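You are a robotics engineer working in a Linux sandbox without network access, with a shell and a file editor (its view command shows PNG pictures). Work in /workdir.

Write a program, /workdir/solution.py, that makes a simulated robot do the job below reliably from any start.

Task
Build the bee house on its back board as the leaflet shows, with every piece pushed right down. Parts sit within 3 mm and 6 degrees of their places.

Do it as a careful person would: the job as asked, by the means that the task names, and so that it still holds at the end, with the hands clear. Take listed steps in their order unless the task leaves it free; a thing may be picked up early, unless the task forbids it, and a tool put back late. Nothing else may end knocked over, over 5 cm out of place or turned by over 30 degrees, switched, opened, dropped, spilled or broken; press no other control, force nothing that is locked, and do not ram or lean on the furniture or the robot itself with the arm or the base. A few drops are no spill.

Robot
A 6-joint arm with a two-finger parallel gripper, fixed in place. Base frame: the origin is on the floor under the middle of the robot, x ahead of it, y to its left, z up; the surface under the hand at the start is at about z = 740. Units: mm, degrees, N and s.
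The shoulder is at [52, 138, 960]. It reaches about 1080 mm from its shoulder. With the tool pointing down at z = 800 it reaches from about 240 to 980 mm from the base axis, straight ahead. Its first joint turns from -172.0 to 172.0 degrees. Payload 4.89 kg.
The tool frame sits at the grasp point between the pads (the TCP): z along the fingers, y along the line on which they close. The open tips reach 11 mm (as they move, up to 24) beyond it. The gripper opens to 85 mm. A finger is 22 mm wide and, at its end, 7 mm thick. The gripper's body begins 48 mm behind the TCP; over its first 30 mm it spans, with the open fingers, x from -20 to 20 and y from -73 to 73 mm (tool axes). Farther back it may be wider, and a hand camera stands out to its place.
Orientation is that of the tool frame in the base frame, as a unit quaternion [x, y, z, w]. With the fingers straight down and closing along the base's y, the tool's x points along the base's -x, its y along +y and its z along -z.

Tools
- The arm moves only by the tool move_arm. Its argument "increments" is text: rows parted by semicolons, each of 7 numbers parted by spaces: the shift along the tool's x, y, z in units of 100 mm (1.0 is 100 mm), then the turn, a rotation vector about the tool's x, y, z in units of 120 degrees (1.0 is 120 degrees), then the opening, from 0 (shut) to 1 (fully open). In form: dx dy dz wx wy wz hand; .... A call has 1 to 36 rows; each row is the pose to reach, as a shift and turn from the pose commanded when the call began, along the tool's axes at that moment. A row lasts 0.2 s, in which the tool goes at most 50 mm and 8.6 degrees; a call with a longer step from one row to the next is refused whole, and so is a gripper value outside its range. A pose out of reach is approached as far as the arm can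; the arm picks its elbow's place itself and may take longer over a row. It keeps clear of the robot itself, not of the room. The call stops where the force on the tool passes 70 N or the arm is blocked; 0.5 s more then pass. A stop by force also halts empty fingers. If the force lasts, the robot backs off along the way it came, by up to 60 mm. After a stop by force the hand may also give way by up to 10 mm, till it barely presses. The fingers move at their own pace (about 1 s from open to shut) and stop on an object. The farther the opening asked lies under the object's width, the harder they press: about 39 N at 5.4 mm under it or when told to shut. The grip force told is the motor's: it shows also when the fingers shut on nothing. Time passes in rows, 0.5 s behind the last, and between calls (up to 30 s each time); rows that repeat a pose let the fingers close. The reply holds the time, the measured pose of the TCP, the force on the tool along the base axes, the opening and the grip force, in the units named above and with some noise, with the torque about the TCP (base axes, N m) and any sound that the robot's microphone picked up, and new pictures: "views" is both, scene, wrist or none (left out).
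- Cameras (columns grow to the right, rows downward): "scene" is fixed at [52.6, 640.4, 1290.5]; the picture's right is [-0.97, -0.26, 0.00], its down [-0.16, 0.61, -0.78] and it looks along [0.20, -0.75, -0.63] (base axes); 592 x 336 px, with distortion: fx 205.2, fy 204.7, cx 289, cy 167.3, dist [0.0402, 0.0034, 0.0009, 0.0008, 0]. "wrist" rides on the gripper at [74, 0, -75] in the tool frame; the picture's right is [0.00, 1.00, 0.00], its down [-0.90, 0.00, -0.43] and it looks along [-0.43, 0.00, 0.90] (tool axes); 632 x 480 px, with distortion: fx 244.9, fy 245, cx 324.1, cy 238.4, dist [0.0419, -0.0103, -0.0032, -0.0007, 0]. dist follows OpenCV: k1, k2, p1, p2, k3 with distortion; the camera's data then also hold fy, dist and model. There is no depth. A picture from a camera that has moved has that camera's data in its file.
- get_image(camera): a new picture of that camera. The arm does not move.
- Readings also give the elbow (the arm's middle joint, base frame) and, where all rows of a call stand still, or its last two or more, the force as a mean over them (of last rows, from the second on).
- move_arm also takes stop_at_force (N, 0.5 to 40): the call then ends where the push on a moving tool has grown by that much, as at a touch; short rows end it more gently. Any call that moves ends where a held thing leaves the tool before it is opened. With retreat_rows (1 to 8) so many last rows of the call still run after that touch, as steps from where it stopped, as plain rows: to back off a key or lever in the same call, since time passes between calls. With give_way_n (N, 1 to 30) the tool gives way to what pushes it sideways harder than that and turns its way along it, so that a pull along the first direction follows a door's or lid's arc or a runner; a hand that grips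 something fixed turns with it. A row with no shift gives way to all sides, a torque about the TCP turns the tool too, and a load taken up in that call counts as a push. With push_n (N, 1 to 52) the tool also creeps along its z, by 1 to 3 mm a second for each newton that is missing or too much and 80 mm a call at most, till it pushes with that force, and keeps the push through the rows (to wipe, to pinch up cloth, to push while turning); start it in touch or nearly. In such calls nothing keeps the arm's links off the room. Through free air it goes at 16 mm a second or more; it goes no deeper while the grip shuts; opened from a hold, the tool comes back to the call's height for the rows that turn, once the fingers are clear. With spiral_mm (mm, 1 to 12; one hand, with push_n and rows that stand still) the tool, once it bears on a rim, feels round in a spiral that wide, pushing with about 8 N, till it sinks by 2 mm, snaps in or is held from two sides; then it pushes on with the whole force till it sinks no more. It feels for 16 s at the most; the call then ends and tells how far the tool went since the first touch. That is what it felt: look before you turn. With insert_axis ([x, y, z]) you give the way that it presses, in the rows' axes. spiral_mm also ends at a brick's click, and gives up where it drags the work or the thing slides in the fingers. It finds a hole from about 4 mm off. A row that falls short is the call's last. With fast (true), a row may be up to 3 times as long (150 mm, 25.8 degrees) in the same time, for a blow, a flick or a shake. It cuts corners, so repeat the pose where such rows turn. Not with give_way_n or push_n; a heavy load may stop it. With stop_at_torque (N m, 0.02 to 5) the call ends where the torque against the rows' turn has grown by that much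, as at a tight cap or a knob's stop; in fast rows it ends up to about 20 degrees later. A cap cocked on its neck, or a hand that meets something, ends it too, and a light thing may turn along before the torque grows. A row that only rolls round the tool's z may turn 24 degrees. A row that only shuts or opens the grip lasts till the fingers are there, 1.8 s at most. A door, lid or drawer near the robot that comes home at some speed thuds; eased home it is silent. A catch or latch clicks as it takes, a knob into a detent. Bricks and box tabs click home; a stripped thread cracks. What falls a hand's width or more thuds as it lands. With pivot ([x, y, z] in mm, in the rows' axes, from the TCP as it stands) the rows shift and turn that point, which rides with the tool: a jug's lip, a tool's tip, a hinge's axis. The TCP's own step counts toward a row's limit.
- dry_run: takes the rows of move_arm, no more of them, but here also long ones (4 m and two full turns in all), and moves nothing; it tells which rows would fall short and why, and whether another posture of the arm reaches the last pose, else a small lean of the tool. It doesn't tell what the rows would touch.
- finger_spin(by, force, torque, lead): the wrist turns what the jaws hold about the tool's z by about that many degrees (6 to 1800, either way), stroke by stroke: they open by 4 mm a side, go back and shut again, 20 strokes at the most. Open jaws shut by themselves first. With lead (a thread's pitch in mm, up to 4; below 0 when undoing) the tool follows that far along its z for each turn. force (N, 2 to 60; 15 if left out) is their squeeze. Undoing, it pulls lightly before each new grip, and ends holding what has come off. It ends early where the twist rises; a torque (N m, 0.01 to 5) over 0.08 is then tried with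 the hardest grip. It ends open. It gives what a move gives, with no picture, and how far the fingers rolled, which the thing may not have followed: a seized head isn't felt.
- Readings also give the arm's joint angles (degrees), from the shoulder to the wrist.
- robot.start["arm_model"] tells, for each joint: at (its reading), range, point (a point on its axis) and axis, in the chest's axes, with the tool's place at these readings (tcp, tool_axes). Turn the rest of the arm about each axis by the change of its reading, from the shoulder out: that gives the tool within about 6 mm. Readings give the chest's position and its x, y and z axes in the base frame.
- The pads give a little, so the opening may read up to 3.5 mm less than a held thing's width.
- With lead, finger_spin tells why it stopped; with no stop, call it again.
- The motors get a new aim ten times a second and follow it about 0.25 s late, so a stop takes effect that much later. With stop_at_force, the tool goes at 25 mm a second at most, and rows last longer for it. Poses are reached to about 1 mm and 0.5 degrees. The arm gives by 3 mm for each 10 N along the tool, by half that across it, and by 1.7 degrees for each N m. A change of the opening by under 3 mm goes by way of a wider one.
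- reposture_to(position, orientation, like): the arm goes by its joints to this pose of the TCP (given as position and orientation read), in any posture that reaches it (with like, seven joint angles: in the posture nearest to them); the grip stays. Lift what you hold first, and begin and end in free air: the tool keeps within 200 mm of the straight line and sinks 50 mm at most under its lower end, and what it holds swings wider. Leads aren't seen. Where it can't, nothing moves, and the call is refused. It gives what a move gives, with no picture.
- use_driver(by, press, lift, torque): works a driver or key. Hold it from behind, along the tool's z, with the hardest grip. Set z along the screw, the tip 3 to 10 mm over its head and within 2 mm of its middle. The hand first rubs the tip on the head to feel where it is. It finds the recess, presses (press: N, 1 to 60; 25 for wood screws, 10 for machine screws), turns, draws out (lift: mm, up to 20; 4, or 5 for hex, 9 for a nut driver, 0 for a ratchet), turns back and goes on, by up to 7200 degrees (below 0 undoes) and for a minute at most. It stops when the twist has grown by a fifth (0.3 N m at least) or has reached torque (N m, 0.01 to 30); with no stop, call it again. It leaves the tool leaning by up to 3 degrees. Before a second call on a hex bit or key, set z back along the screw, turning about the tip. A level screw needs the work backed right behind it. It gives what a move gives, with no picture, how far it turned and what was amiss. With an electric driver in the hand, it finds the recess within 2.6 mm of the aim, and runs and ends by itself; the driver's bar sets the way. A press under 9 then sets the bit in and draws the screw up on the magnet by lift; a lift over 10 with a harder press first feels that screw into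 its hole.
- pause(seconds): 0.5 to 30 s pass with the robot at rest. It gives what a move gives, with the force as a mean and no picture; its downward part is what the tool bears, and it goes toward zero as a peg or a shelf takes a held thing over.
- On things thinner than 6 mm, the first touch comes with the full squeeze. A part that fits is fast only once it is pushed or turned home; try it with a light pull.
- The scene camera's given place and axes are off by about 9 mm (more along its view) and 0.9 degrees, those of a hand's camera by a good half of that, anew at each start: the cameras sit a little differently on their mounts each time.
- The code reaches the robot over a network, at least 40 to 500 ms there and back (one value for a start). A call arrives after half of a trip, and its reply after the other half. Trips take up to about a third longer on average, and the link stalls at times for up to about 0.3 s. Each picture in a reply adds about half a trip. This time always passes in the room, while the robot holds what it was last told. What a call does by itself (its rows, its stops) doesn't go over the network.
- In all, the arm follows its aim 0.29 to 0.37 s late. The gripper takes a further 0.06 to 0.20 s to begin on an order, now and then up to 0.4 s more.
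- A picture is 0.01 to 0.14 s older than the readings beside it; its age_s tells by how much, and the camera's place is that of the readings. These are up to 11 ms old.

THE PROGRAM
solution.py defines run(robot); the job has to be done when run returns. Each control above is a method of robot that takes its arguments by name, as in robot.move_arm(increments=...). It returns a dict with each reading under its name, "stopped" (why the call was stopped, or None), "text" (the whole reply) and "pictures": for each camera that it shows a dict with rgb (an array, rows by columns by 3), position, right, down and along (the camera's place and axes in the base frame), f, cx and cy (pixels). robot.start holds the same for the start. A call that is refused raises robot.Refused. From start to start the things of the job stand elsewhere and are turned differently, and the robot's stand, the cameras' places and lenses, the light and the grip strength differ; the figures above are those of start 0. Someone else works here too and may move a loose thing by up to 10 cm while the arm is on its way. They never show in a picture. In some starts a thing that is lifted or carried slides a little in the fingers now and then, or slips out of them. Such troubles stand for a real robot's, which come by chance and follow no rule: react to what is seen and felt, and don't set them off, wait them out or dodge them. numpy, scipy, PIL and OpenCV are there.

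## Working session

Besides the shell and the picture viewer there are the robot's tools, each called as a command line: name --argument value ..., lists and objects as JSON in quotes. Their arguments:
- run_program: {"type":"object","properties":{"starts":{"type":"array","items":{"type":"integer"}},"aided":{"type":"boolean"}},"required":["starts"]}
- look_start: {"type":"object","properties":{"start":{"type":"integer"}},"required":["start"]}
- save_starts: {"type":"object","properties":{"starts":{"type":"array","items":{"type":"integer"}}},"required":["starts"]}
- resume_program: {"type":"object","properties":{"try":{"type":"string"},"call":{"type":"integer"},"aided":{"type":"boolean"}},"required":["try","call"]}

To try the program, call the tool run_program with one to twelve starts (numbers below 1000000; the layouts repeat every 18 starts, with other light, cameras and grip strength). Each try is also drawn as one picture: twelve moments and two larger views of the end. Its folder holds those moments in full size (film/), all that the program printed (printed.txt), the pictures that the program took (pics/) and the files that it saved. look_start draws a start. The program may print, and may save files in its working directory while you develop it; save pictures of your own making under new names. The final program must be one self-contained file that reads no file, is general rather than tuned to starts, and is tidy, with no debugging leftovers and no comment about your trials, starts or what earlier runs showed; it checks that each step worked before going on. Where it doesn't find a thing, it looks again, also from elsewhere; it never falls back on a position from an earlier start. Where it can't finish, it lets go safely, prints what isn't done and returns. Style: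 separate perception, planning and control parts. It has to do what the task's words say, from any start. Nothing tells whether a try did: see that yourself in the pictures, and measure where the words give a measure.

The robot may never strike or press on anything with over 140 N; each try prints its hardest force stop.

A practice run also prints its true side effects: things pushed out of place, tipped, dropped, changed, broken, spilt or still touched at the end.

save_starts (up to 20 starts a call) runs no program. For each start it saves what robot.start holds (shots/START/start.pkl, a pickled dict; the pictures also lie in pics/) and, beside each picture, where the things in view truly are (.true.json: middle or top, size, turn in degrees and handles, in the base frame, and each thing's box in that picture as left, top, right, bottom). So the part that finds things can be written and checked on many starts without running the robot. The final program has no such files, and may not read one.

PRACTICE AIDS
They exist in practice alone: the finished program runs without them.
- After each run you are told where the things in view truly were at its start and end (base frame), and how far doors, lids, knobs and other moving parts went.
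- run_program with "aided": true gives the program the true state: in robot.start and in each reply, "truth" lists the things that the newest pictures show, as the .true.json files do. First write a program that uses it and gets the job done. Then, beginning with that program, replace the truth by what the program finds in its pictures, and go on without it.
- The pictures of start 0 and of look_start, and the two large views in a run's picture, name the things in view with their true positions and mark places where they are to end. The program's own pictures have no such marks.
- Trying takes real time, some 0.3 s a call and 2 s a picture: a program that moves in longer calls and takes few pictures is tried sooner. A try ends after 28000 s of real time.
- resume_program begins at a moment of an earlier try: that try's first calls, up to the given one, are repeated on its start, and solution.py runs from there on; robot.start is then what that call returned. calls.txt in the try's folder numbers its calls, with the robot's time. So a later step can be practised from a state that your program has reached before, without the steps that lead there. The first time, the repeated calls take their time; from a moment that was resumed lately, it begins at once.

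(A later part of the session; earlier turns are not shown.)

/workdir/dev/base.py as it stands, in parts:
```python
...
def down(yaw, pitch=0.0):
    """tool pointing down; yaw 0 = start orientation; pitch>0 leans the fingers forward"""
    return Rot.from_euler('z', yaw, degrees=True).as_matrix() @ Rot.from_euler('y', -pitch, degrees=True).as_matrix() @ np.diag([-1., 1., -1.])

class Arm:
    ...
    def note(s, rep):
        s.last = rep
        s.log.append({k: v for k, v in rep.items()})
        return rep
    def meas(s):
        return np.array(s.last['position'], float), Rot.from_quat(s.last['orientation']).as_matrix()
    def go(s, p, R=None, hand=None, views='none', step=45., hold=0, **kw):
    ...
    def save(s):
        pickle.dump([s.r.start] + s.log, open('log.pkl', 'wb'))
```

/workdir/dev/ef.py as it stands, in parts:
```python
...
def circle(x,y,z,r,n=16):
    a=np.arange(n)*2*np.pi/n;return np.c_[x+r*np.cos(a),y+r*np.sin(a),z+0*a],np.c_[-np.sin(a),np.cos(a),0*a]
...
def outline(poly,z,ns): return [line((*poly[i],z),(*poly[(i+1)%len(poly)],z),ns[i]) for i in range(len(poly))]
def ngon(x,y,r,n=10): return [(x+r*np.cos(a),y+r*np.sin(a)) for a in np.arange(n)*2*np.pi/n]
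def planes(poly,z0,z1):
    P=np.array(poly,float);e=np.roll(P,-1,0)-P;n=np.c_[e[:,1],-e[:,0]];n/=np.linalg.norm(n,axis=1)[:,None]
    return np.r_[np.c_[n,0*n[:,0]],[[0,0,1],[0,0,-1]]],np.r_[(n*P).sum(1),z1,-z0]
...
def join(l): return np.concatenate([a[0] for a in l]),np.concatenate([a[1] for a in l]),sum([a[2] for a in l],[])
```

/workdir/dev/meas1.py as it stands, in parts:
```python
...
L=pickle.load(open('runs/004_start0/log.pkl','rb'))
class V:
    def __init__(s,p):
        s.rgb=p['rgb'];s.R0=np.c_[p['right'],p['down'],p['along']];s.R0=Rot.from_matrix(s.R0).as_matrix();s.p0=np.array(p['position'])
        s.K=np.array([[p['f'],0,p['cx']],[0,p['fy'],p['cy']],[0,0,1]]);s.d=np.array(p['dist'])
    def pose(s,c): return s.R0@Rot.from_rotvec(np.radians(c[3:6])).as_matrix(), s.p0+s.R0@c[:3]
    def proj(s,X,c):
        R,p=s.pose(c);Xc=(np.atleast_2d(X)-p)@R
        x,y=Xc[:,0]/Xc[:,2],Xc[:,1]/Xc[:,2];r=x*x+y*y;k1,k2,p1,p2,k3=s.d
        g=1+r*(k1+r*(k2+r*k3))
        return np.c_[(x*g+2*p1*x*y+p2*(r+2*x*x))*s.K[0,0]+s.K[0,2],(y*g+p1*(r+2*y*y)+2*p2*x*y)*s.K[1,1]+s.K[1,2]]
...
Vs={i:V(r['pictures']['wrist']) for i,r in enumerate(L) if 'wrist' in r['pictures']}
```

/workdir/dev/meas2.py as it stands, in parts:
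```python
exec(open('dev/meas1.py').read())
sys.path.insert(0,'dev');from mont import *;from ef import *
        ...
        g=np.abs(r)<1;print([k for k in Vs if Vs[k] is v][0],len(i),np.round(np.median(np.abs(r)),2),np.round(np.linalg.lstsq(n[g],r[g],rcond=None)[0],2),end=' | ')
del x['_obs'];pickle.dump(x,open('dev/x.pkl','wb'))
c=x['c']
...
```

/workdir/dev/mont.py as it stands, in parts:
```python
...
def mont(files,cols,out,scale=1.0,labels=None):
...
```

View /workdir/dev/a.png

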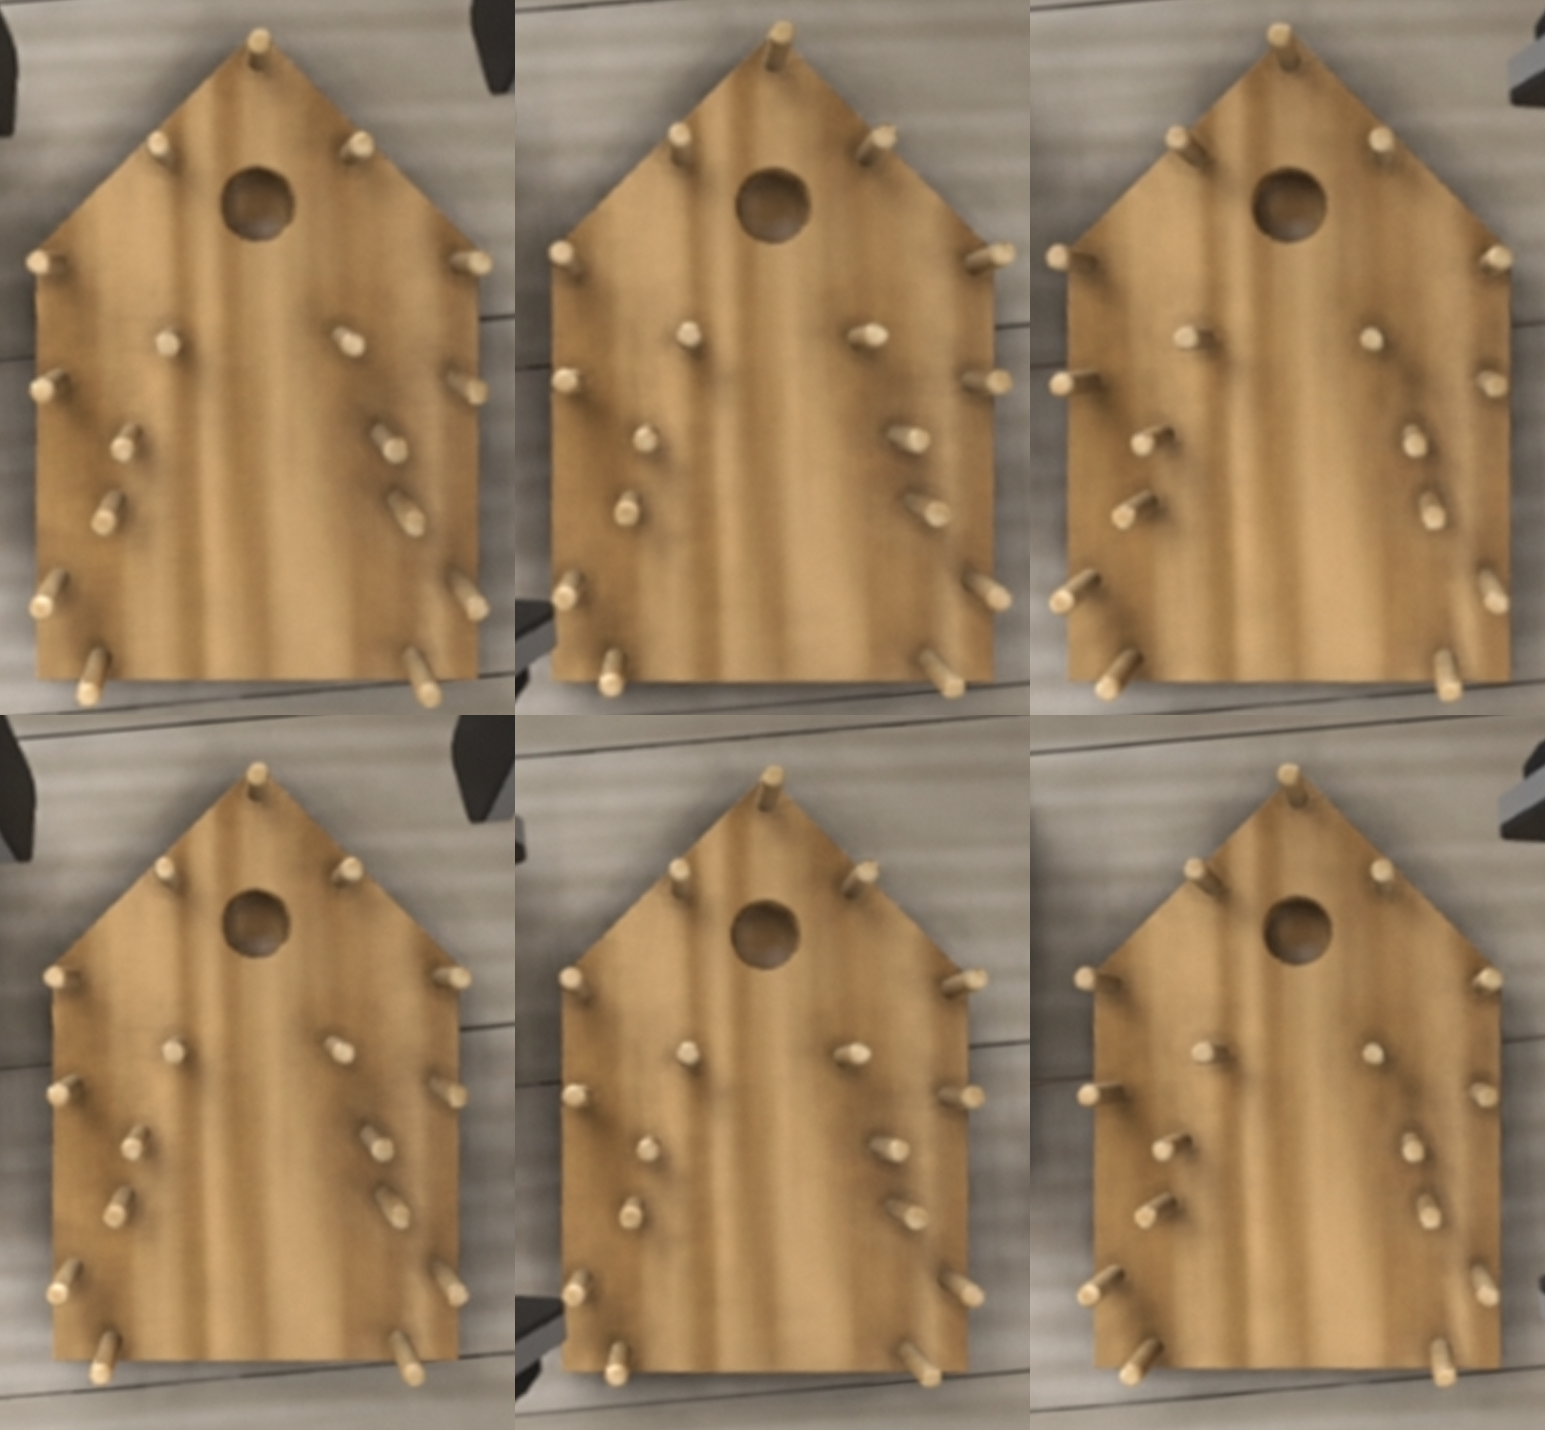

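```bash
cd /workdir; cat > dev/meas3.py <<'E'
exec(open('dev/meas1.py').read())
sys.path.insert(0,'dev');from mont import *;from ef import *
x=pickle.load(open('dev/x.pkl','rb'))
x.update(pk=np.array([721,172,-95,758.]),out=np.array([78,151,229.]),sock=np.array([167,13.]),peg=np.array([22,3.7]),
 pu=np.array([55,70,70,50,44,30,70,32.]),pv=np.array([8,36,106,62,85,120,148,186,221.]),th=18.)
def back(x):
    w,h,t=x['out'];poly=[(-w,-115),(w,-115),(w,h-115),(0,t-115),(-w,h-115)]
    E=outline(poly,0,[20,20,14,14,20])+[circle(0,x['sock'][0]-115,0,x['sock'][1],20)]+outline(poly,-x['th'],[8]*5)
    P=[(k*u,v-115) for u,v in zip(x['pu'],x['pv']) for k in(-1,1)]+[(0,x['pv'][-1]-115)]
    E+=[circle(*p,x['peg'][0],x['peg'][1],10) for p in P]
    return E,[planes(poly,-18,0)]+[planes(ngon(*p,4,6),0,20) for p in P]
model=lambda x:put(back(x),x['pk'])
V=[Vs[i] for i in range(13,25)]
x=fit(V,model,x,['pk','out','sock','peg','pu','pv'],[4,3,3,2,2])
x=fit(V,model,x,['pk','out','sock','peg','pu','pv','th'],[2,2])
for k in ['pk','out','sock','peg','pu','pv','th']:print(k,np.round(x[k],2))
x.update(pl=np.array([514,-77,167,790.]),lg=np.array([20,4.5,12.5,2.7]),pt=np.array([532,-13,0,789.]),pt2=np.array([553,26,0,789.]),pt3=np.array([619,-102,0,789.]),tb=np.array([8.7,5]))
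def log(x):
    R,r,d,q=x['lg'];return [circle(0,0,0,R,30),circle(0,0,0,r,10)]+[circle(*p,0,q,8) for p in ngon(0,0,d,6)],[]
tube=lambda x:([circle(0,0,0,x['tb'][0],16),circle(0,0,0,x['tb'][1],12)],[])
model=lambda x:join([put(log(x),x['pl'])]+[put(tube(x),x[k]) for k in('pt','pt2','pt3')])
ks=['pl','lg','pt','pt2','pt3','tb']
x=fit([Vs[i] for i in (26,27,28,29,30,31)],model,x,ks,[3,2,2])
for k in ks:print(k,np.round(x[k],2))
c=x['c']
del x['_obs'];pickle.dump(x,open('dev/x2.pkl','wb'))
def ray(v,uv):
    n=cv2.undistortPoints(np.array([[uv]],float),v.K,v.d)[0,0];R,p=v.pose(c);d=R@np.r_[n,1];return p,d/np.linalg.norm(d)
def tri(obs):
    A=np.zeros((3,3));b=np.zeros(3)
    for i,uv in obs:
        o,d=ray(Vs[i],uv);M=np.eye(3)-np.outer(d,d);A+=M;b+=M@o
    return np.linalg.solve(A,b)
P=tri([(32,(170+229/1.5,60+279/1.5)),(33,(170+229/1.5,60+263/1.5)),(34,(170+270/1.5,60+238/1.5))]);print(P)
ims=[]
for i in (32,33,34,30,31,28,27):
    v=Vs[i];uv=v.proj(P,c)[0];s=8
    if not(40<uv[0]<590 and 40<uv[1]<440):continue
    x0,y0=int(uv[0])-35,int(uv[1])-35
    im=cv2.resize((255*(v.rgb[y0:y0+70,x0:x0+70,::-1]/255.)**0.6).astype('u1'),None,fx=s,fy=s,interpolation=cv2.INTER_CUBIC)
    for z,r in((740,12),(750,12),(762,18),(775,16),(788,4)):
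        for q in v.proj(circle(P[0],P[1],z,r,24)[0],c): cv2.circle(im,tuple(np.round((q-[x0,y0]+.5)*s-.5).astype(int)),1,(0,255,0),-1)
    ims.append(im)
mont(ims,3,'dev/a.png')
v=Vs[13];R,p=v.pose(c);Rt=Rot.from_quat(L[13]['orientation']).as_matrix();print('cam in tool',Rt.T@(p-L[13]['position']))
im=cv2.resize((255*(Vs[33].rgb[260:480,:,::-1]/255.)**0.5).astype('u1'),None,fx=3,fy=3,interpolation=cv2.INTER_CUBIC)
for sx in(-11,11):
  for sy in(-42.5,42.5,-49.5,49.5):
    for sz in (11,-7.7,-26.5):
        q=v.proj(np.array(L[13]['position'])+Rt@[sx,sy,sz],c)[0];cv2.circle(im,tuple(np.round((q-[0,260]+.5)*3-.5).astype(int)),2,(0,255,0) if sx>0 else (0,0,255),-1)
cv2.imwrite('dev/b.png',im)
E
time python3 dev/meas3.py
```

```text
4 3308 mad 0.247 [  4.75  -2.   -19.18  -0.16  -0.5    0.13]
3 3311 mad 0.217 [  4.75  -2.   -19.18  -0.16  -0.5    0.13]
3 3309 mad 0.218 [  4.75  -2.   -19.18  -0.16  -0.5    0.13]
2 3303 mad 0.215 [  4.75  -2.   -19.18  -0.16  -0.5    0.13]
2 3301 mad 0.214 [  4.75  -2.   -19.18  -0.16  -0.5    0.13]
2 3303 mad 0.217 [  4.75  -2.   -19.18  -0.16  -0.5    0.13]
2 3302 mad 0.214 [  4.75  -2.   -19.18  -0.16  -0.5    0.13]
pk [721.91 171.86 -95.09 758.13]
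out [ 77.82 151.82 229.64]
sock [167.83  13.3 ]
peg [21.38  3.51]
pu [55.02 70.14 70.07 49.96 43.96 29.97 71.05 32.92]
pv [  8.15  36.24 106.15  63.58  87.11 121.16 147.4  185.45 218.96]
th 17.58
3 872 mad 0.228 [  4.75  -2.   -19.18  -0.16  -0.5    0.13]
2 869 mad 0.229 [  4.75  -2.   -19.18  -0.16  -0.5    0.13]
2 868 mad 0.219 [  4.75  -2.   -19.18  -0.16  -0.5    0.13]
pl [513.82 -76.97 167.07 790.54]
lg [20.94  4.07 12.8   2.25]
pt [532.11 -12.6   11.86 788.84]
pt2 [553.57  25.53  -4.28 788.8 ]
pt3 [ 619.02 -101.83   21.8   788.98]
tb [8.81 5.08]
[ 664.41033862 -288.27773997  768.1503415 ]
cam in tool [ 84.03989388   4.52270669 -92.29838287]
real	0m8.739s
user	0m12.746s
sys	0m0.790s
```

View /workdir/dev/a.png

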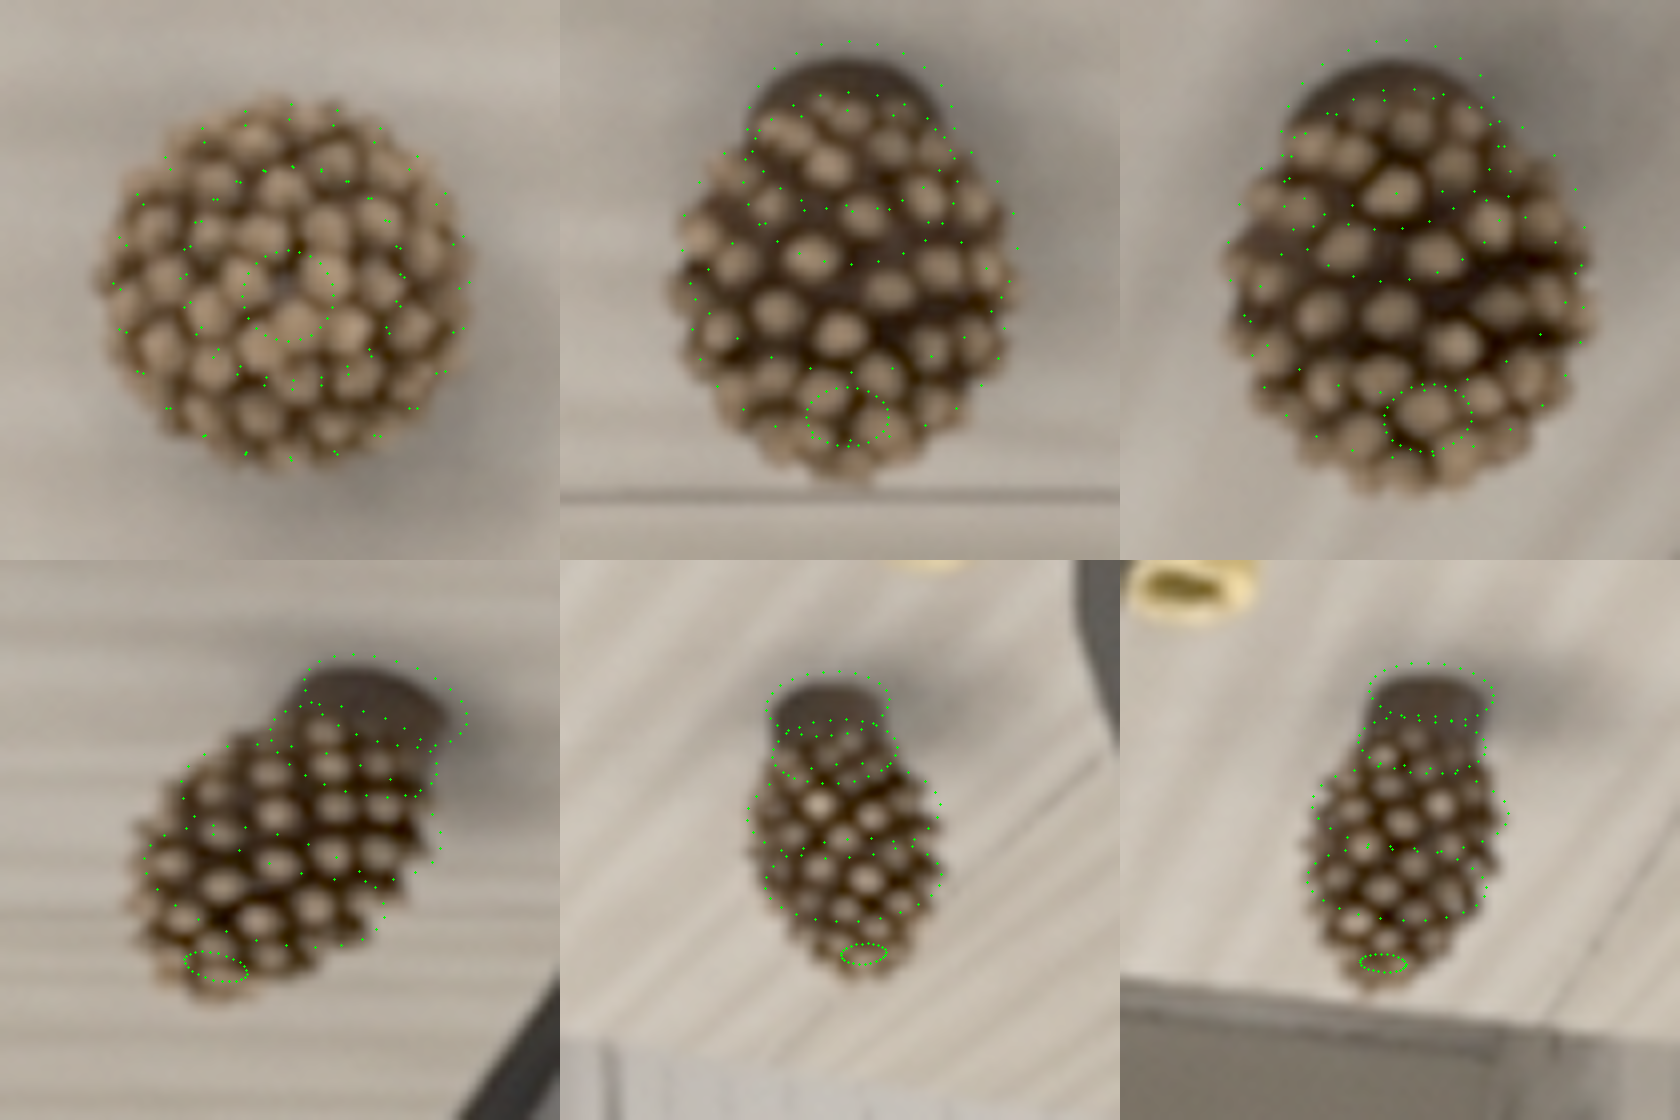

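View /workdir/dev/b.png

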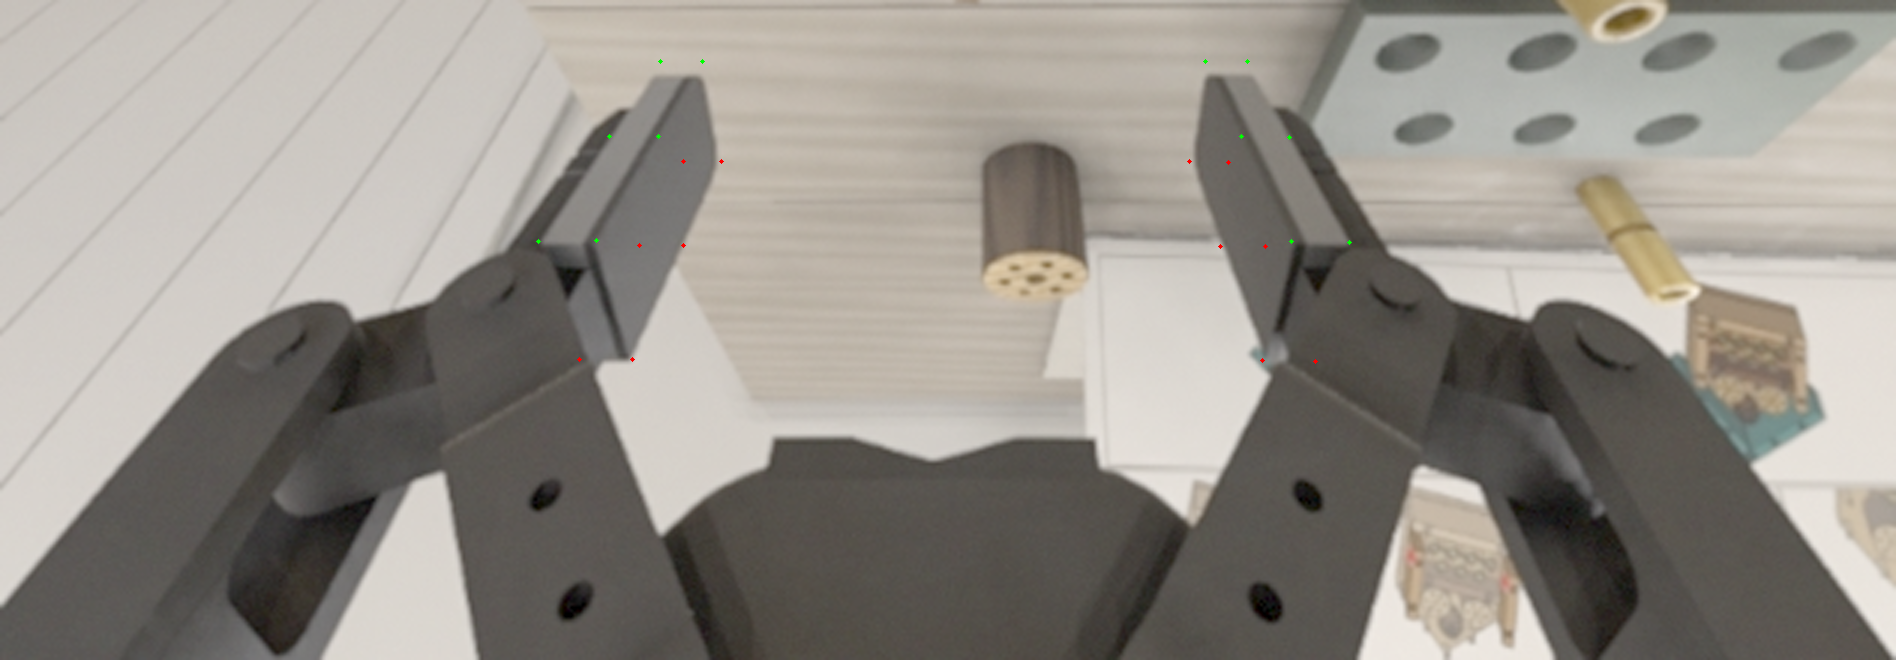

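```bash
cd /workdir; df -h . | tail -1
cat dev/base.py > solution.py; cat >> solution.py <<'E'

CAM = np.array([77., 0, -82]); AL = np.array([-0.431, 0, 0.902])
def run(robot):
    a = Arm(robot)
    def shot(p, R):
        r = a.go(p, R, views='wrist', hold=2)
        if np.linalg.norm(a.meas()[0] - p) > 4:
            print('short', p, r['position']); a.p, a.R = a.meas()
    def look(t, R, dist, off=0.0):
        dn = np.array([-0.902, 0, -0.431])
        shot(np.array(t) - R @ (AL * dist + dn * off + CAM), R)
    r = a.note(robot.get_image(camera='scene'))
    B = [t for t in robot.start['truth'] if 'back' in t['name']][0]['centre']
    ys = [-500, -300, -100, 100, 300, 500, 700]
    for y in ys: shot([430, y, 1000], down(0, -8))
    for y in ys[::-1]:
        y = y * 0.9
        shot([min(740, 60 + np.sqrt(830 ** 2 - y * y)), y, 1000], down(0, 0))
    a.go([600, 0, 1000], down(0))
    for yaw, pitch, d in ((0, 20, 270), (0, -12, 250), (80, 0, 250), (130, 5, 250), (-60, 5, 250), (-120, 0, 250)):
        if yaw == -60: a.go(a.p, down(30))
        look([B[0] - 20, B[1] - 30, 760], down(yaw, pitch), d, -30)
    if robot.start['time'] == 0 and abs(B[0] - 721) < 2:
        a.go([700, 170, 880], down(0), hold=2)
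        for ax in range(3):
            for st in (0.3,) * 5 + (-0.3,) * 7 + (1, 1, -1, -1, 0, 0):
                d = np.zeros(3); d[ax] = st
                r = a.go(a.p + d, hold=1)
                print(np.round(a.p, 1), r['position'], r['orientation'])
    a.save()
E
```

```text
/dev/vda        252G  1.5G   80G   2% /
```

run_program --starts '[18,19,21,23,24,26]' --aided true

```text
start 18: the program ran to its end; ended at 151 s after 78 calls; force stops 0; side effects: none; picture: runs/005_start18/film.png
truly, at the start (base frame, mm): bee house back board middle [721.0, 172.0, 760.0], turned -95.0 degrees; floor board middle [765.0, 294.0, 767.0], turned 177.0 degrees; side board middle [658.0, 368.0, 767.0], turned 3.0 degrees; roof board middle [840.0, 369.0, 767.0], turned -2.0 degrees; shelf board middle [715.0, 419.0, 767.0], turned 6.0 degrees; side board middle [701.0, 471.0, 767.0], turned 3.0 degrees; roof board middle [841.0, 574.0, 767.0], turned -111.0 degrees; ridge post middle [979.0, 393.0, 767.0], turned 152.0 degrees; nesting block middle [651.0, -7.0, 754.0], turned -82.0 degrees; bamboo tube middle [619.0, -102.0, 764.0], turned -85.0 degrees; bamboo tube middle [532.0, -13.0, 764.0], turned -142.0 degrees; bamboo tube middle [615.0, -168.0, 764.0], turned 7.0 degrees; bamboo tube middle [843.0, -7.0, 764.0], turned 101.0 degrees; bamboo tube middle [497.0, 178.0, 764.0], turned 131.0 degrees; bamboo tube middle [553.0, 25.0, 764.0], turned -164.0 degrees; bamboo tube middle [680.0, -115.0, 764.0], turned 32.0 degrees
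truly, at the end (base frame, mm): bee house back board middle [721.0, 172.0, 760.0], turned -95.0 degrees; floor board middle [765.0, 294.0, 767.0], turned 177.0 degrees; side board middle [658.0, 368.0, 767.0], turned 3.0 degrees; roof board middle [840.0, 369.0, 767.0], turned -2.0 degrees; shelf board middle [715.0, 419.0, 767.0], turned 6.0 degrees; side board middle [701.0, 471.0, 767.0], turned 3.0 degrees; roof board middle [841.0, 574.0, 767.0], turned -111.0 degrees; ridge post middle [979.0, 393.0, 767.0], turned 152.0 degrees; nesting block middle [651.0, -7.0, 754.0], turned -82.0 degrees; bamboo tube middle [619.0, -102.0, 764.0], turned -85.0 degrees; bamboo tube middle [532.0, -13.0, 764.0], turned -142.0 degrees; bamboo tube middle [615.0, -168.0, 764.0], turned 7.0 degrees; bamboo tube middle [843.0, -7.0, 764.0], turned 101.0 degrees; bamboo tube middle [497.0, 178.0, 764.0], turned 131.0 degrees; bamboo tube middle [553.0, 25.0, 764.0], turned -164.0 degrees; bamboo tube middle [680.0, -115.0, 764.0], turned 32.0 degrees
, 1.0, 0.001, 0.002]
[699.4 170.  880. ] [700.1, 170.0, 879.5] [0.0, 1.0, 0.001, 0.002]
[699.4 170.3 880. ] [699.4, 171.0, 879.6] [0.0, 1.0, 0.001, 0.002]
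[699.4 170.6 880. ] [699.5, 171.0, 879.6] [0.0, 1.0, 0.001, 0.002]
[699.4 170.9 880. ] [699.5, 171.0, 879.6] [0.0, 1.0, 0.001, 0.002]
[699.4 171.2 880. ] [699.4, 172.1, 879.6] [0.0, 1.0, 0.001, 0.002]
[699.4 171.5 880. ] [699.4, 172.1, 879.6] [0.0, 1.0, 0.001, 0.002]
[699.4 171.2 880. ] [699.4, 172.1, 879.6] [0.0, 1.0, 0.001, 0.002]
[699.4 170.9 880. ] [699.5, 171.2, 879.5] [0.0, 1.0, 0.001, 0.002]
[699.4 170.6 880. ] [699.5, 171.2, 879.5] [0.0, 1.0, 0.001, 0.002]
[699.4 170.3 880. ] [699.5, 171.3, 879.5] [0.0, 1.0, 0.001, 0.002]
[699.4 170.  880. ] [699.5, 171.3, 879.5] [0.0, 1.0, 0.001, 0.002]
[699.4 169.7 880. ] [699.9, 170.2, 880.7] [0.0, 1.0, 0.001, 0.002]
[699.4 169.4 880. ] [699.0, 169.8, 880.9] [0.0, 1.0, 0.001, 0.002]
[699.4 170.4 880. ] [699.4, 171.1, 880.4] [0.0, 1.0, 0.001, 0.002]
[699.4 171.4 880. ] [699.3, 171.9, 879.7] [0.0, 1.0, 0.001, 0.002]
[699.4 170.4 880. ] [699.7, 170.8, 879.6] [0.0, 1.0, 0.001, 0.002]
[699.4 169.4 880. ] [699.1, 169.6, 879.8] [0.0, 1.0, 0.001, 0.002]
[699.4 169.4 880. ] [699.0, 169.7, 879.7] [0.0, 1.0, 0.001, 0.002]
[699.4 169.4 880. ] [699.0, 169.7, 879.7] [0.0, 1.0, 0.001, 0.002]
[699.4 169.4 880.3] [699.3, 169.8, 880.4] [0.0, 1.0, 0.001, 0.002]
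[699.4 169.4 880.6] [699.3, 169.8, 880.3] [0.0, 1.0, 0.001, 0.002]
[699.4 169.4 880.9] [699.0, 169.9, 880.9] [0.0, 1.0, 0.001, 0.002]
[699.4 169.4 881.2] [699.0, 169.8, 880.9] [0.0, 1.0, 0.001, 0.002]
[699.4 169.4 881.5] [699.1, 169.7, 881.9] [0.0, 1.0, 0.001, 0.002]
[699.4 169.4 881.2] [699.1, 169.7, 881.9] [0.0, 1.0, 0.001, 0.002]
[699.4 169.4 880.9] [699.0, 169.7, 880.7] [0.0, 1.0, 0.001, 0.002]
[699.4 169.4 880.6] [700.2, 170.1, 880.8] [0.0, 1.0, 0.001, 0.002]
[699.4 169.4 880.3] [700.2, 169.1, 880.7] [0.0, 1.0, 0.001, 0.002]
[699.4 169.4 880. ] [700.2, 169.1, 880.8] [0.0, 1.0, 0.001, 0.002]
[699.4 169.4 879.7] [700.3, 169.0, 879.8] [0.0, 1.0, 0.001, 0.002]
[699.4 169.4 879.4] [700.3, 169.0, 879.9] [0.0, 1.0, 0.001, 0.002]
[699.4 169.4 880.4] [700.3, 169.0, 879.9] [0.0, 1.0, 0.001, 0.002]
[699.4 169.4 881.4] [700.3, 169.2, 882.0] [0.0, 1.0, 0.001, 0.002]
[699.4 169.4 880.4] [700.3, 169.1, 880.1] [0.0, 1.0, 0.001, 0.002]
[699.4 169.4 879.4] [700.2, 169.0, 879.2] [0.0, 1.0, 0.001, 0.002]
[699.4 169.4 879.4] [700.2, 169.0, 879.3] [0.0, 1.0, 0.001, 0.002]
[699.4 169.4 879.4] [700.2, 169.0, 879.3] [0.0, 1.0, 0.001, 0.002]

start 19: the program ran to its end; ended at 59 s after 23 calls; force stops 0; side effects: none; picture: runs/005_start19/film.png
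truly, at the start (base frame, mm): bee house back board middle [794.0, 221.0, 760.0], turned -86.0 degrees; floor board middle [745.0, 349.0, 767.0], turned 1.0 degrees; side board middle [755.0, 383.0, 767.0], turned 0.0 degrees; roof board middle [751.0, 419.0, 767.0], turned 3.0 degrees; shelf board middle [834.0, 475.0, 767.0], turned 0.0 degrees; side board middle [763.0, 527.0, 767.0], turned 14.0 degrees; roof board middle [601.0, 484.0, 767.0], turned -158.0 degrees; ridge post middle [769.0, 614.0, 767.0], turned -22.0 degrees; nesting block middle [617.0, -5.0, 754.0], turned 42.0 degrees; bamboo tube middle [576.0, 236.0, 764.0], turned -87.0 degrees; bamboo tube middle [906.0, -64.0, 764.0], turned 74.0 degrees; bamboo tube middle [906.0, 95.0, 764.0], turned 133.0 degrees; bamboo tube middle [905.0, 4.0, 764.0], turned 147.0 degrees; bamboo tube middle [614.0, -197.0, 764.0], turned 63.0 degrees; bamboo tube middle [952.0, 265.0, 764.0], turned 24.0 degrees; bamboo tube middle [599.0, 163.0, 764.0], turned -10.0 degrees
truly, at the end (base frame, mm): bee house back board middle [794.0, 221.0, 760.0], turned -86.0 degrees; floor board middle [745.0, 349.0, 767.0], turned 1.0 degrees; side board middle [755.0, 383.0, 767.0], turned 0.0 degrees; roof board middle [751.0, 419.0, 767.0], turned 3.0 degrees; shelf board middle [834.0, 475.0, 767.0], turned 0.0 degrees; side board middle [763.0, 527.0, 767.0], turned 14.0 degrees; roof board middle [601.0, 484.0, 767.0], turned -158.0 degrees; ridge post middle [769.0, 614.0, 767.0], turned -22.0 degrees; nesting block middle [617.0, -5.0, 754.0], turned 42.0 degrees; bamboo tube middle [576.0, 236.0, 764.0], turned -87.0 degrees; bamboo tube middle [906.0, -64.0, 764.0], turned 74.0 degrees; bamboo tube middle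 [906.0, 95.0, 764.0], turned 133.0 degrees; bamboo tube middle [905.0, 4.0, 764.0], turned 147.0 degrees; bamboo tube middle [614.0, -197.0, 764.0], turned 63.0 degrees; bamboo tube middle [952.0, 265.0, 764.0], turned 24.0 degrees; bamboo tube middle [599.0, 163.0, 764.0], turned -10.0 degrees

start 21: the program ran to its end; ended at 57 s after 23 calls; force stops 0; side effects: none; picture: runs/005_start21/film.png
truly, at the start (base frame, mm): bee house back board middle [600.0, 285.0, 760.0], turned -90.0 degrees; floor board middle [652.0, 434.0, 767.0], turned -4.0 degrees; side board middle [577.0, 512.0, 767.0], turned -165.0 degrees; roof board middle [478.0, 430.0, 767.0], turned 21.0 degrees; shelf board middle [709.0, 524.0, 767.0], turned -3.0 degrees; side board middle [671.0, 607.0, 767.0], turned 27.0 degrees; roof board middle [696.0, 703.0, 767.0], turned 38.0 degrees; ridge post middle [798.0, 415.0, 767.0], turned -28.0 degrees; nesting block middle [534.0, 112.0, 754.0], turned -85.0 degrees; bamboo tube middle [777.0, -72.0, 764.0], turned 32.0 degrees; bamboo tube middle [393.0, 296.0, 764.0], turned -173.0 degrees; bamboo tube middle [435.0, 343.0, 764.0], turned 49.0 degrees; bamboo tube middle [421.0, -145.0, 764.0], turned 90.0 degrees; bamboo tube middle [779.0, 344.0, 764.0], turned -81.0 degrees; bamboo tube middle [744.0, 39.0, 764.0], turned -83.0 degrees; bamboo tube middle [564.0, 15.0, 764.0], turned -115.0 degrees
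truly, at the end (base frame, mm): bee house back board middle [600.0, 285.0, 760.0], turned -90.0 degrees; floor board middle [652.0, 434.0, 767.0], turned -4.0 degrees; side board middle [577.0, 512.0, 767.0], turned -165.0 degrees; roof board middle [478.0, 430.0, 767.0], turned 21.0 degrees; shelf board middle [709.0, 524.0, 767.0], turned -3.0 degrees; side board middle [671.0, 607.0, 767.0], turned 27.0 degrees; roof board middle [696.0, 703.0, 767.0], turned 38.0 degrees; ridge post middle [798.0, 415.0, 767.0], turned -28.0 degrees; nesting block middle [534.0, 112.0, 754.0], turned -85.0 degrees; bamboo tube middle [777.0, -72.0, 764.0], turned 32.0 degrees; bamboo tube middle [393.0, 296.0, 764.0], turned -173.0 degrees; bamboo tube middle [435.0, 343.0, 764.0], turned 49.0 degrees; bamboo tube middle [421.0, -145.0, 764.0], turned 90.0 degrees; bamboo tube middle [779.0, 344.0, 764.0], turned -81.0 degrees; bamboo tube middle [744.0, 39.0, 764.0], turned -83.0 degrees; bamboo tube middle [564.0, 15.0, 764.0], turned -115.0 degrees

start 23: the program ran to its end; ended at 58 s after 23 calls; force stops 0; side effects: none; picture: runs/005_start23/film.png
truly, at the start (base frame, mm): bee house back board middle [620.0, 317.0, 760.0], turned -86.0 degrees; floor board middle [621.0, 435.0, 767.0], turned -6.0 degrees; side board middle [682.0, 483.0, 767.0], turned 3.0 degrees; roof board middle [529.0, 546.0, 767.0], turned -1.0 degrees; shelf board middle [609.0, 583.0, 767.0], turned 3.0 degrees; side board middle [675.0, 629.0, 767.0], turned -13.0 degrees; roof board middle [608.0, 687.0, 767.0], turned -3.0 degrees; ridge post middle [452.0, 449.0, 767.0], turned 45.0 degrees; nesting block middle [451.0, 132.0, 754.0], turned 155.0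 degrees; bamboo tube middle [456.0, 263.0, 764.0], turned -81.0 degrees; bamboo tube middle [483.0, -42.0, 764.0], turned 172.0 degrees; bamboo tube middle [744.0, 143.0, 764.0], turned -155.0 degrees; bamboo tube middle [336.0, 6.0, 764.0], turned -37.0 degrees; bamboo tube middle [633.0, -73.0, 764.0], turned 106.0 degrees; bamboo tube middle [431.0, -149.0, 764.0], turned 120.0 degrees; bamboo tube middle [595.0, -39.0, 764.0], turned -10.0 degrees
truly, at the end (base frame, mm): bee house back board middle [620.0, 317.0, 760.0], turned -86.0 degrees; floor board middle [621.0, 435.0, 767.0], turned -6.0 degrees; side board middle [682.0, 483.0, 767.0], turned 3.0 degrees; roof board middle [529.0, 546.0, 767.0], turned -1.0 degrees; shelf board middle [609.0, 583.0, 767.0], turned 3.0 degrees; side board middle [675.0, 629.0, 767.0], turned -13.0 degrees; roof board middle [608.0, 687.0, 767.0], turned -3.0 degrees; ridge post middle [452.0, 449.0, 767.0], turned 45.0 degrees; nesting block middle [451.0, 132.0, 754.0], turned 155.0 degrees; bamboo tube middle [456.0, 263.0, 764.0], turned -81.0 degrees; bamboo tube middle [483.0, -42.0, 764.0], turned 172.0 degrees; bamboo tube middle [744.0, 143.0, 764.0], turned -155.0 degrees; bamboo tube middle [336.0, 6.0, 764.0], turned -37.0 degrees; bamboo tube middle [633.0, -73.0, 764.0], turned 106.0 degrees; bamboo tube middle [431.0, -149.0, 764.0], turned 120.0 degrees; bamboo tube middle [595.0, -39.0, 764.0], turned -10.0 degrees
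short [740, -450.0, 1000] [738.8, -453.7, 998.4]
short [591.34513436 301.99066702 915.51313193] [591.2, 305.9, 917.4]

start 24: the program ran to its end; ended at 64 s after 23 calls; force stops 0; side effects: none; picture: runs/005_start24/film.png
truly, at the start (base frame, mm): bee house back board middle [744.0, -139.0, 760.0], turned -95.0 degrees; floor board middle [781.0, -13.0, 767.0], turned -3.0 degrees; side board middle [790.0, 41.0, 767.0], turned -14.0 degrees; roof board middle [807.0, 112.0, 767.0], turned -14.0 degrees; shelf board middle [606.0, 28.0, 767.0], turned -122.0 degrees; side board middle [776.0, 184.0, 767.0], turned -4.0 degrees; roof board middle [695.0, 237.0, 767.0], turned 4.0 degrees; ridge post middle [906.0, -74.0, 767.0], turned 123.0 degrees; nesting block middle [539.0, -243.0, 754.0], turned 103.0 degrees; bamboo tube middle [681.0, -487.0, 764.0], turned 42.0 degrees; bamboo tube middle [767.0, -343.0, 768.0], turned -103.0 degrees; bamboo tube middle [724.0, -503.0, 764.0], turned -156.0 degrees; bamboo tube middle [913.0, -216.0, 764.0], turned -139.0 degrees; bamboo tube middle [913.0, -533.0, 764.0], turned 172.0 degrees; bamboo tube middle [886.0, -353.0, 764.0], turned -99.0 degrees; bamboo tube middle [609.0, -596.0, 764.0], turned 146.0 degrees
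truly, at the end (base frame, mm): bee house back board middle [744.0, -139.0, 760.0], turned -95.0 degrees; floor board middle [781.0, -13.0, 767.0], turned -3.0 degrees; side board middle [790.0, 41.0, 767.0], turned -14.0 degrees; roof board middle [807.0, 112.0, 767.0], turned -14.0 degrees; shelf board middle [606.0, 28.0, 767.0], turned -122.0 degrees; roof board middle [695.0, 237.0, 767.0], turned 4.0 degrees; ridge post middle [906.0, -74.0, 767.0], turned 123.0 degrees; nesting block middle [539.0, -243.0, 754.0], turned 103.0 degrees; bamboo tube middle [681.0, -487.0, 764.0], turned 42.0 degrees; bamboo tube middle [767.0, -343.0, 768.0], turned -103.0 degrees; bamboo tube middle [724.0, -503.0, 764.0], turned -156.0 degrees; bamboo tube middle [913.0, -216.0, 764.0], turned -139.0 degrees; bamboo tube middle [913.0, -533.0, 764.0], turned 172.0 degrees; bamboo tube middle [886.0, -353.0, 764.0], turned -99.0 degrees; bamboo tube middle [609.0, -596.0, 764.0], turned 146.0 degrees; drilled log middle [652.0, -359.0, 765.0], turned -118.0 degrees
short [430, -500, 1000] [431.0, -500.9, 995.8]
short [430, -300, 1000] [429.1, -300.5, 1006.4]
short [430, 100, 1000] [429.3, 100.1, 995.8]
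short [430, 300, 1000] [434.8, 302.6, 999.1]
short [np.float64(600.3702434442519), 630.0, 1000] [600.9, 626.4, 1005.0]
short [740, 270.0, 1000] [734.3, 272.1, 1001.3]
short [740, -270.0, 1000] [744.8, -269.0, 999.2]

start 26: the program ran to its end; ended at 61 s after 23 calls; force stops 0; side effects: none; picture: runs/005_start26/film.png
truly, at the start (base frame, mm): bee house back board middle [796.0, 278.0, 760.0], turned -89.0 degrees; floor board middle [657.0, 392.0, 767.0], turned 3.0 degrees; side board middle [800.0, 456.0, 767.0], turned -20.0 degrees; roof board middle [632.0, 498.0, 767.0], turned -13.0 degrees; shelf board middle [949.0, 458.0, 767.0], turned -2.0 degrees; side board middle [831.0, 550.0, 767.0], turned 29.0 degrees; roof board middle [800.0, 652.0, 767.0], turned -27.0 degrees; ridge post middle [995.0, 341.0, 767.0], turned 3.0 degrees; nesting block middle [694.0, 43.0, 754.0], turned -91.0 degrees; bamboo tube middle [773.0, 120.0, 768.0], turned -64.0 degrees; bamboo tube middle [734.0, -216.0, 764.0], turned -110.0 degrees; bamboo tube middle [723.0, -70.0, 764.0], turned -86.0 degrees; bamboo tube middle [828.0, -176.0, 764.0], turned 79.0 degrees; bamboo tube middle [852.0, -82.0, 764.0], turned 80.0 degrees; bamboo tube middle [602.0, -197.0, 764.0], turned 52.0 degrees; bamboo tube middle [639.0, 280.0, 764.0], turned 55.0 degrees
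truly, at the end (base frame, mm): bee house back board middle [796.0, 278.0, 760.0], turned -89.0 degrees; floor board middle [657.0, 392.0, 767.0], turned 3.0 degrees; side board middle [800.0, 456.0, 767.0], turned -20.0 degrees; roof board middle [632.0, 498.0, 767.0], turned -13.0 degrees; shelf board middle [949.0, 458.0, 767.0], turned -2.0 degrees; side board middle [831.0, 550.0, 767.0], turned 29.0 degrees; roof board middle [800.0, 652.0, 767.0], turned -27.0 degrees; ridge post middle [995.0, 341.0, 767.0], turned 3.0 degrees; nesting block middle [694.0, 43.0, 754.0], turned -91.0 degrees; bamboo tube middle [773.0, 120.0, 768.0], turned -64.0 degrees; bamboo tube middle [734.0, -216.0, 764.0], turned -110.0 degrees; bamboo tube middle [723.0, -70.0, 764.0], turned -86.0 degrees; bamboo tube middle [828.0, -176.0, 764.0], turned 79.0 degrees; bamboo tube middle [852.0, -82.0, 764.0], turned 80.0 degrees; bamboo tube middle [602.0, -197.0, 764.0], turned 52.0 degrees; bamboo tube middle [639.0, 280.0, 764.0], turned 55.0 degrees
```

```bash
cd /workdir; ls runs/; cat runs/*_start18/printed.txt
```

```text
002_start1
003_start0
004_start0
005_start18
005_start19
005_start21
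005_start23
005_start24
005_start26
[700.3 170.  880. ] [699.8, 169.7, 879.7] [0.0, 1.0, 0.001, 0.002]
[700.6 170.  880. ] [699.8, 169.7, 879.6] [0.0, 1.0, 0.001, 0.002]
[700.9 170.  880. ] [700.6, 170.0, 879.5] [0.0, 1.0, 0.001, 0.002]
[701.2 170.  880. ] [700.6, 170.0, 879.5] [0.0, 1.0, 0.001, 0.002]
[701.5 170.  880. ] [700.6, 170.0, 879.5] [0.0, 1.0, 0.001, 0.002]
[701.2 170.  880. ] [700.6, 170.0, 879.5] [0.0, 1.0, 0.001, 0.002]
[700.9 170.  880. ] [700.4, 170.9, 879.5] [0.0, 1.0, 0.001, 0.002]
[700.6 170.  880. ] [700.5, 170.8, 879.5] [0.0, 1.0, 0.001, 0.002]
[700.3 170.  880. ] [700.5, 170.8, 879.5] [0.0, 1.0, 0.001, 0.002]
[700. 170. 880.] [700.5, 170.8, 879.5] [0.0, 1.0, 0.001, 0.002]
[699.7 170.  880. ] [699.6, 170.3, 879.7] [0.0, 1.0, 0.001, 0.002]
[699.4 170.  880. ] [699.5, 170.4, 879.7] [0.0, 1.0, 0.001, 0.002]
[700.4 170.  880. ] [700.6, 170.7, 879.7] [0.0, 1.0, 0.001, 0.002]
[701.4 170.  880. ] [700.8, 169.6, 879.6] [0.0, 1.0, 0.001, 0.002]
[700.4 170.  880. ] [700.8, 169.6, 879.6] [0.0, 1.0, 0.001, 0.002]
[699.4 170.  880. ] [700.1, 170.1, 879.5] [0.0, 1.0, 0.001, 0.002]
[699.4 170.  880. ] [700.1, 170.0, 879.5] [0.0, 1.0, 0.001, 0.002]
[699.4 170.  880. ] [700.1, 170.0, 879.5] [0.0, 1.0, 0.001, 0.002]
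[699.4 170.3 880. ] [699.4, 171.0, 879.6] [0.0, 1.0, 0.001, 0.002]
[699.4 170.6 880. ] [699.5, 171.0, 879.6] [0.0, 1.0, 0.001, 0.002]
[699.4 170.9 880. ] [699.5, 171.0, 879.6] [0.0, 1.0, 0.001, 0.002]
[699.4 171.2 880. ] [699.4, 172.1, 879.6] [0.0, 1.0, 0.001, 0.002]
[699.4 171.5 880. ] [699.4, 172.1, 879.6] [0.0, 1.0, 0.001, 0.002]
[699.4 171.2 880. ] [699.4, 172.1, 879.6] [0.0, 1.0, 0.001, 0.002]
[699.4 170.9 880. ] [699.5, 171.2, 879.5] [0.0, 1.0, 0.001, 0.002]
[699.4 170.6 880. ] [699.5, 171.2, 879.5] [0.0, 1.0, 0.001, 0.002]
[699.4 170.3 880. ] [699.5, 171.3, 879.5] [0.0, 1.0, 0.001, 0.002]
[699.4 170.  880. ] [699.5, 171.3, 879.5] [0.0, 1.0, 0.001, 0.002]
[699.4 169.7 880. ] [699.9, 170.2, 880.7] [0.0, 1.0, 0.001, 0.002]
[699.4 169.4 880. ] [699.0, 169.8, 880.9] [0.0, 1.0, 0.001, 0.002]
[699.4 170.4 880. ] [699.4, 171.1, 880.4] [0.0, 1.0, 0.001, 0.002]
[699.4 171.4 880. ] [699.3, 171.9, 879.7] [0.0, 1.0, 0.001, 0.002]
[699.4 170.4 880. ] [699.7, 170.8, 879.6] [0.0, 1.0, 0.001, 0.002]
[699.4 169.4 880. ] [699.1, 169.6, 879.8] [0.0, 1.0, 0.001, 0.002]
[699.4 169.4 880. ] [699.0, 169.7, 879.7] [0.0, 1.0, 0.001, 0.002]
[699.4 169.4 880. ] [699.0, 169.7, 879.7] [0.0, 1.0, 0.001, 0.002]
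[699.4 169.4 880.3] [699.3, 169.8, 880.4] [0.0, 1.0, 0.001, 0.002]
[699.4 169.4 880.6] [699.3, 169.8, 880.3] [0.0, 1.0, 0.001, 0.002]
[699.4 169.4 880.9] [699.0, 169.9, 880.9] [0.0, 1.0, 0.001, 0.002]
[699.4 169.4 881.2] [699.0, 169.8, 880.9] [0.0, 1.0, 0.001, 0.002]
[699.4 169.4 881.5] [699.1, 169.7, 881.9] [0.0, 1.0, 0.001, 0.002]
[699.4 169.4 881.2] [699.1, 169.7, 881.9] [0.0, 1.0, 0.001, 0.002]
[699.4 169.4 880.9] [699.0, 169.7, 880.7] [0.0, 1.0, 0.001, 0.002]
[699.4 169.4 880.6] [700.2, 170.1, 880.8] [0.0, 1.0, 0.001, 0.002]
[699.4 169.4 880.3] [700.2, 169.1, 880.7] [0.0, 1.0, 0.001, 0.002]
[699.4 169.4 880. ] [700.2, 169.1, 880.8] [0.0, 1.0, 0.001, 0.002]
[699.4 169.4 879.7] [700.3, 169.0, 879.8] [0.0, 1.0, 0.001, 0.002]
[699.4 169.4 879.4] [700.3, 169.0, 879.9] [0.0, 1.0, 0.001, 0.002]
[699.4 169.4 880.4] [700.3, 169.0, 879.9] [0.0, 1.0, 0.001, 0.002]
[699.4 169.4 881.4] [700.3, 169.2, 882.0] [0.0, 1.0, 0.001, 0.002]
[699.4 169.4 880.4] [700.3, 169.1, 880.1] [0.0, 1.0, 0.001, 0.002]
[699.4 169.4 879.4] [700.2, 169.0, 879.2] [0.0, 1.0, 0.001, 0.002]
[699.4 169.4 879.4] [700.2, 169.0, 879.3] [0.0, 1.0, 0.001, 0.002]
[699.4 169.4 879.4] [700.2, 169.0, 879.3] [0.0, 1.0, 0.001, 0.002]
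```

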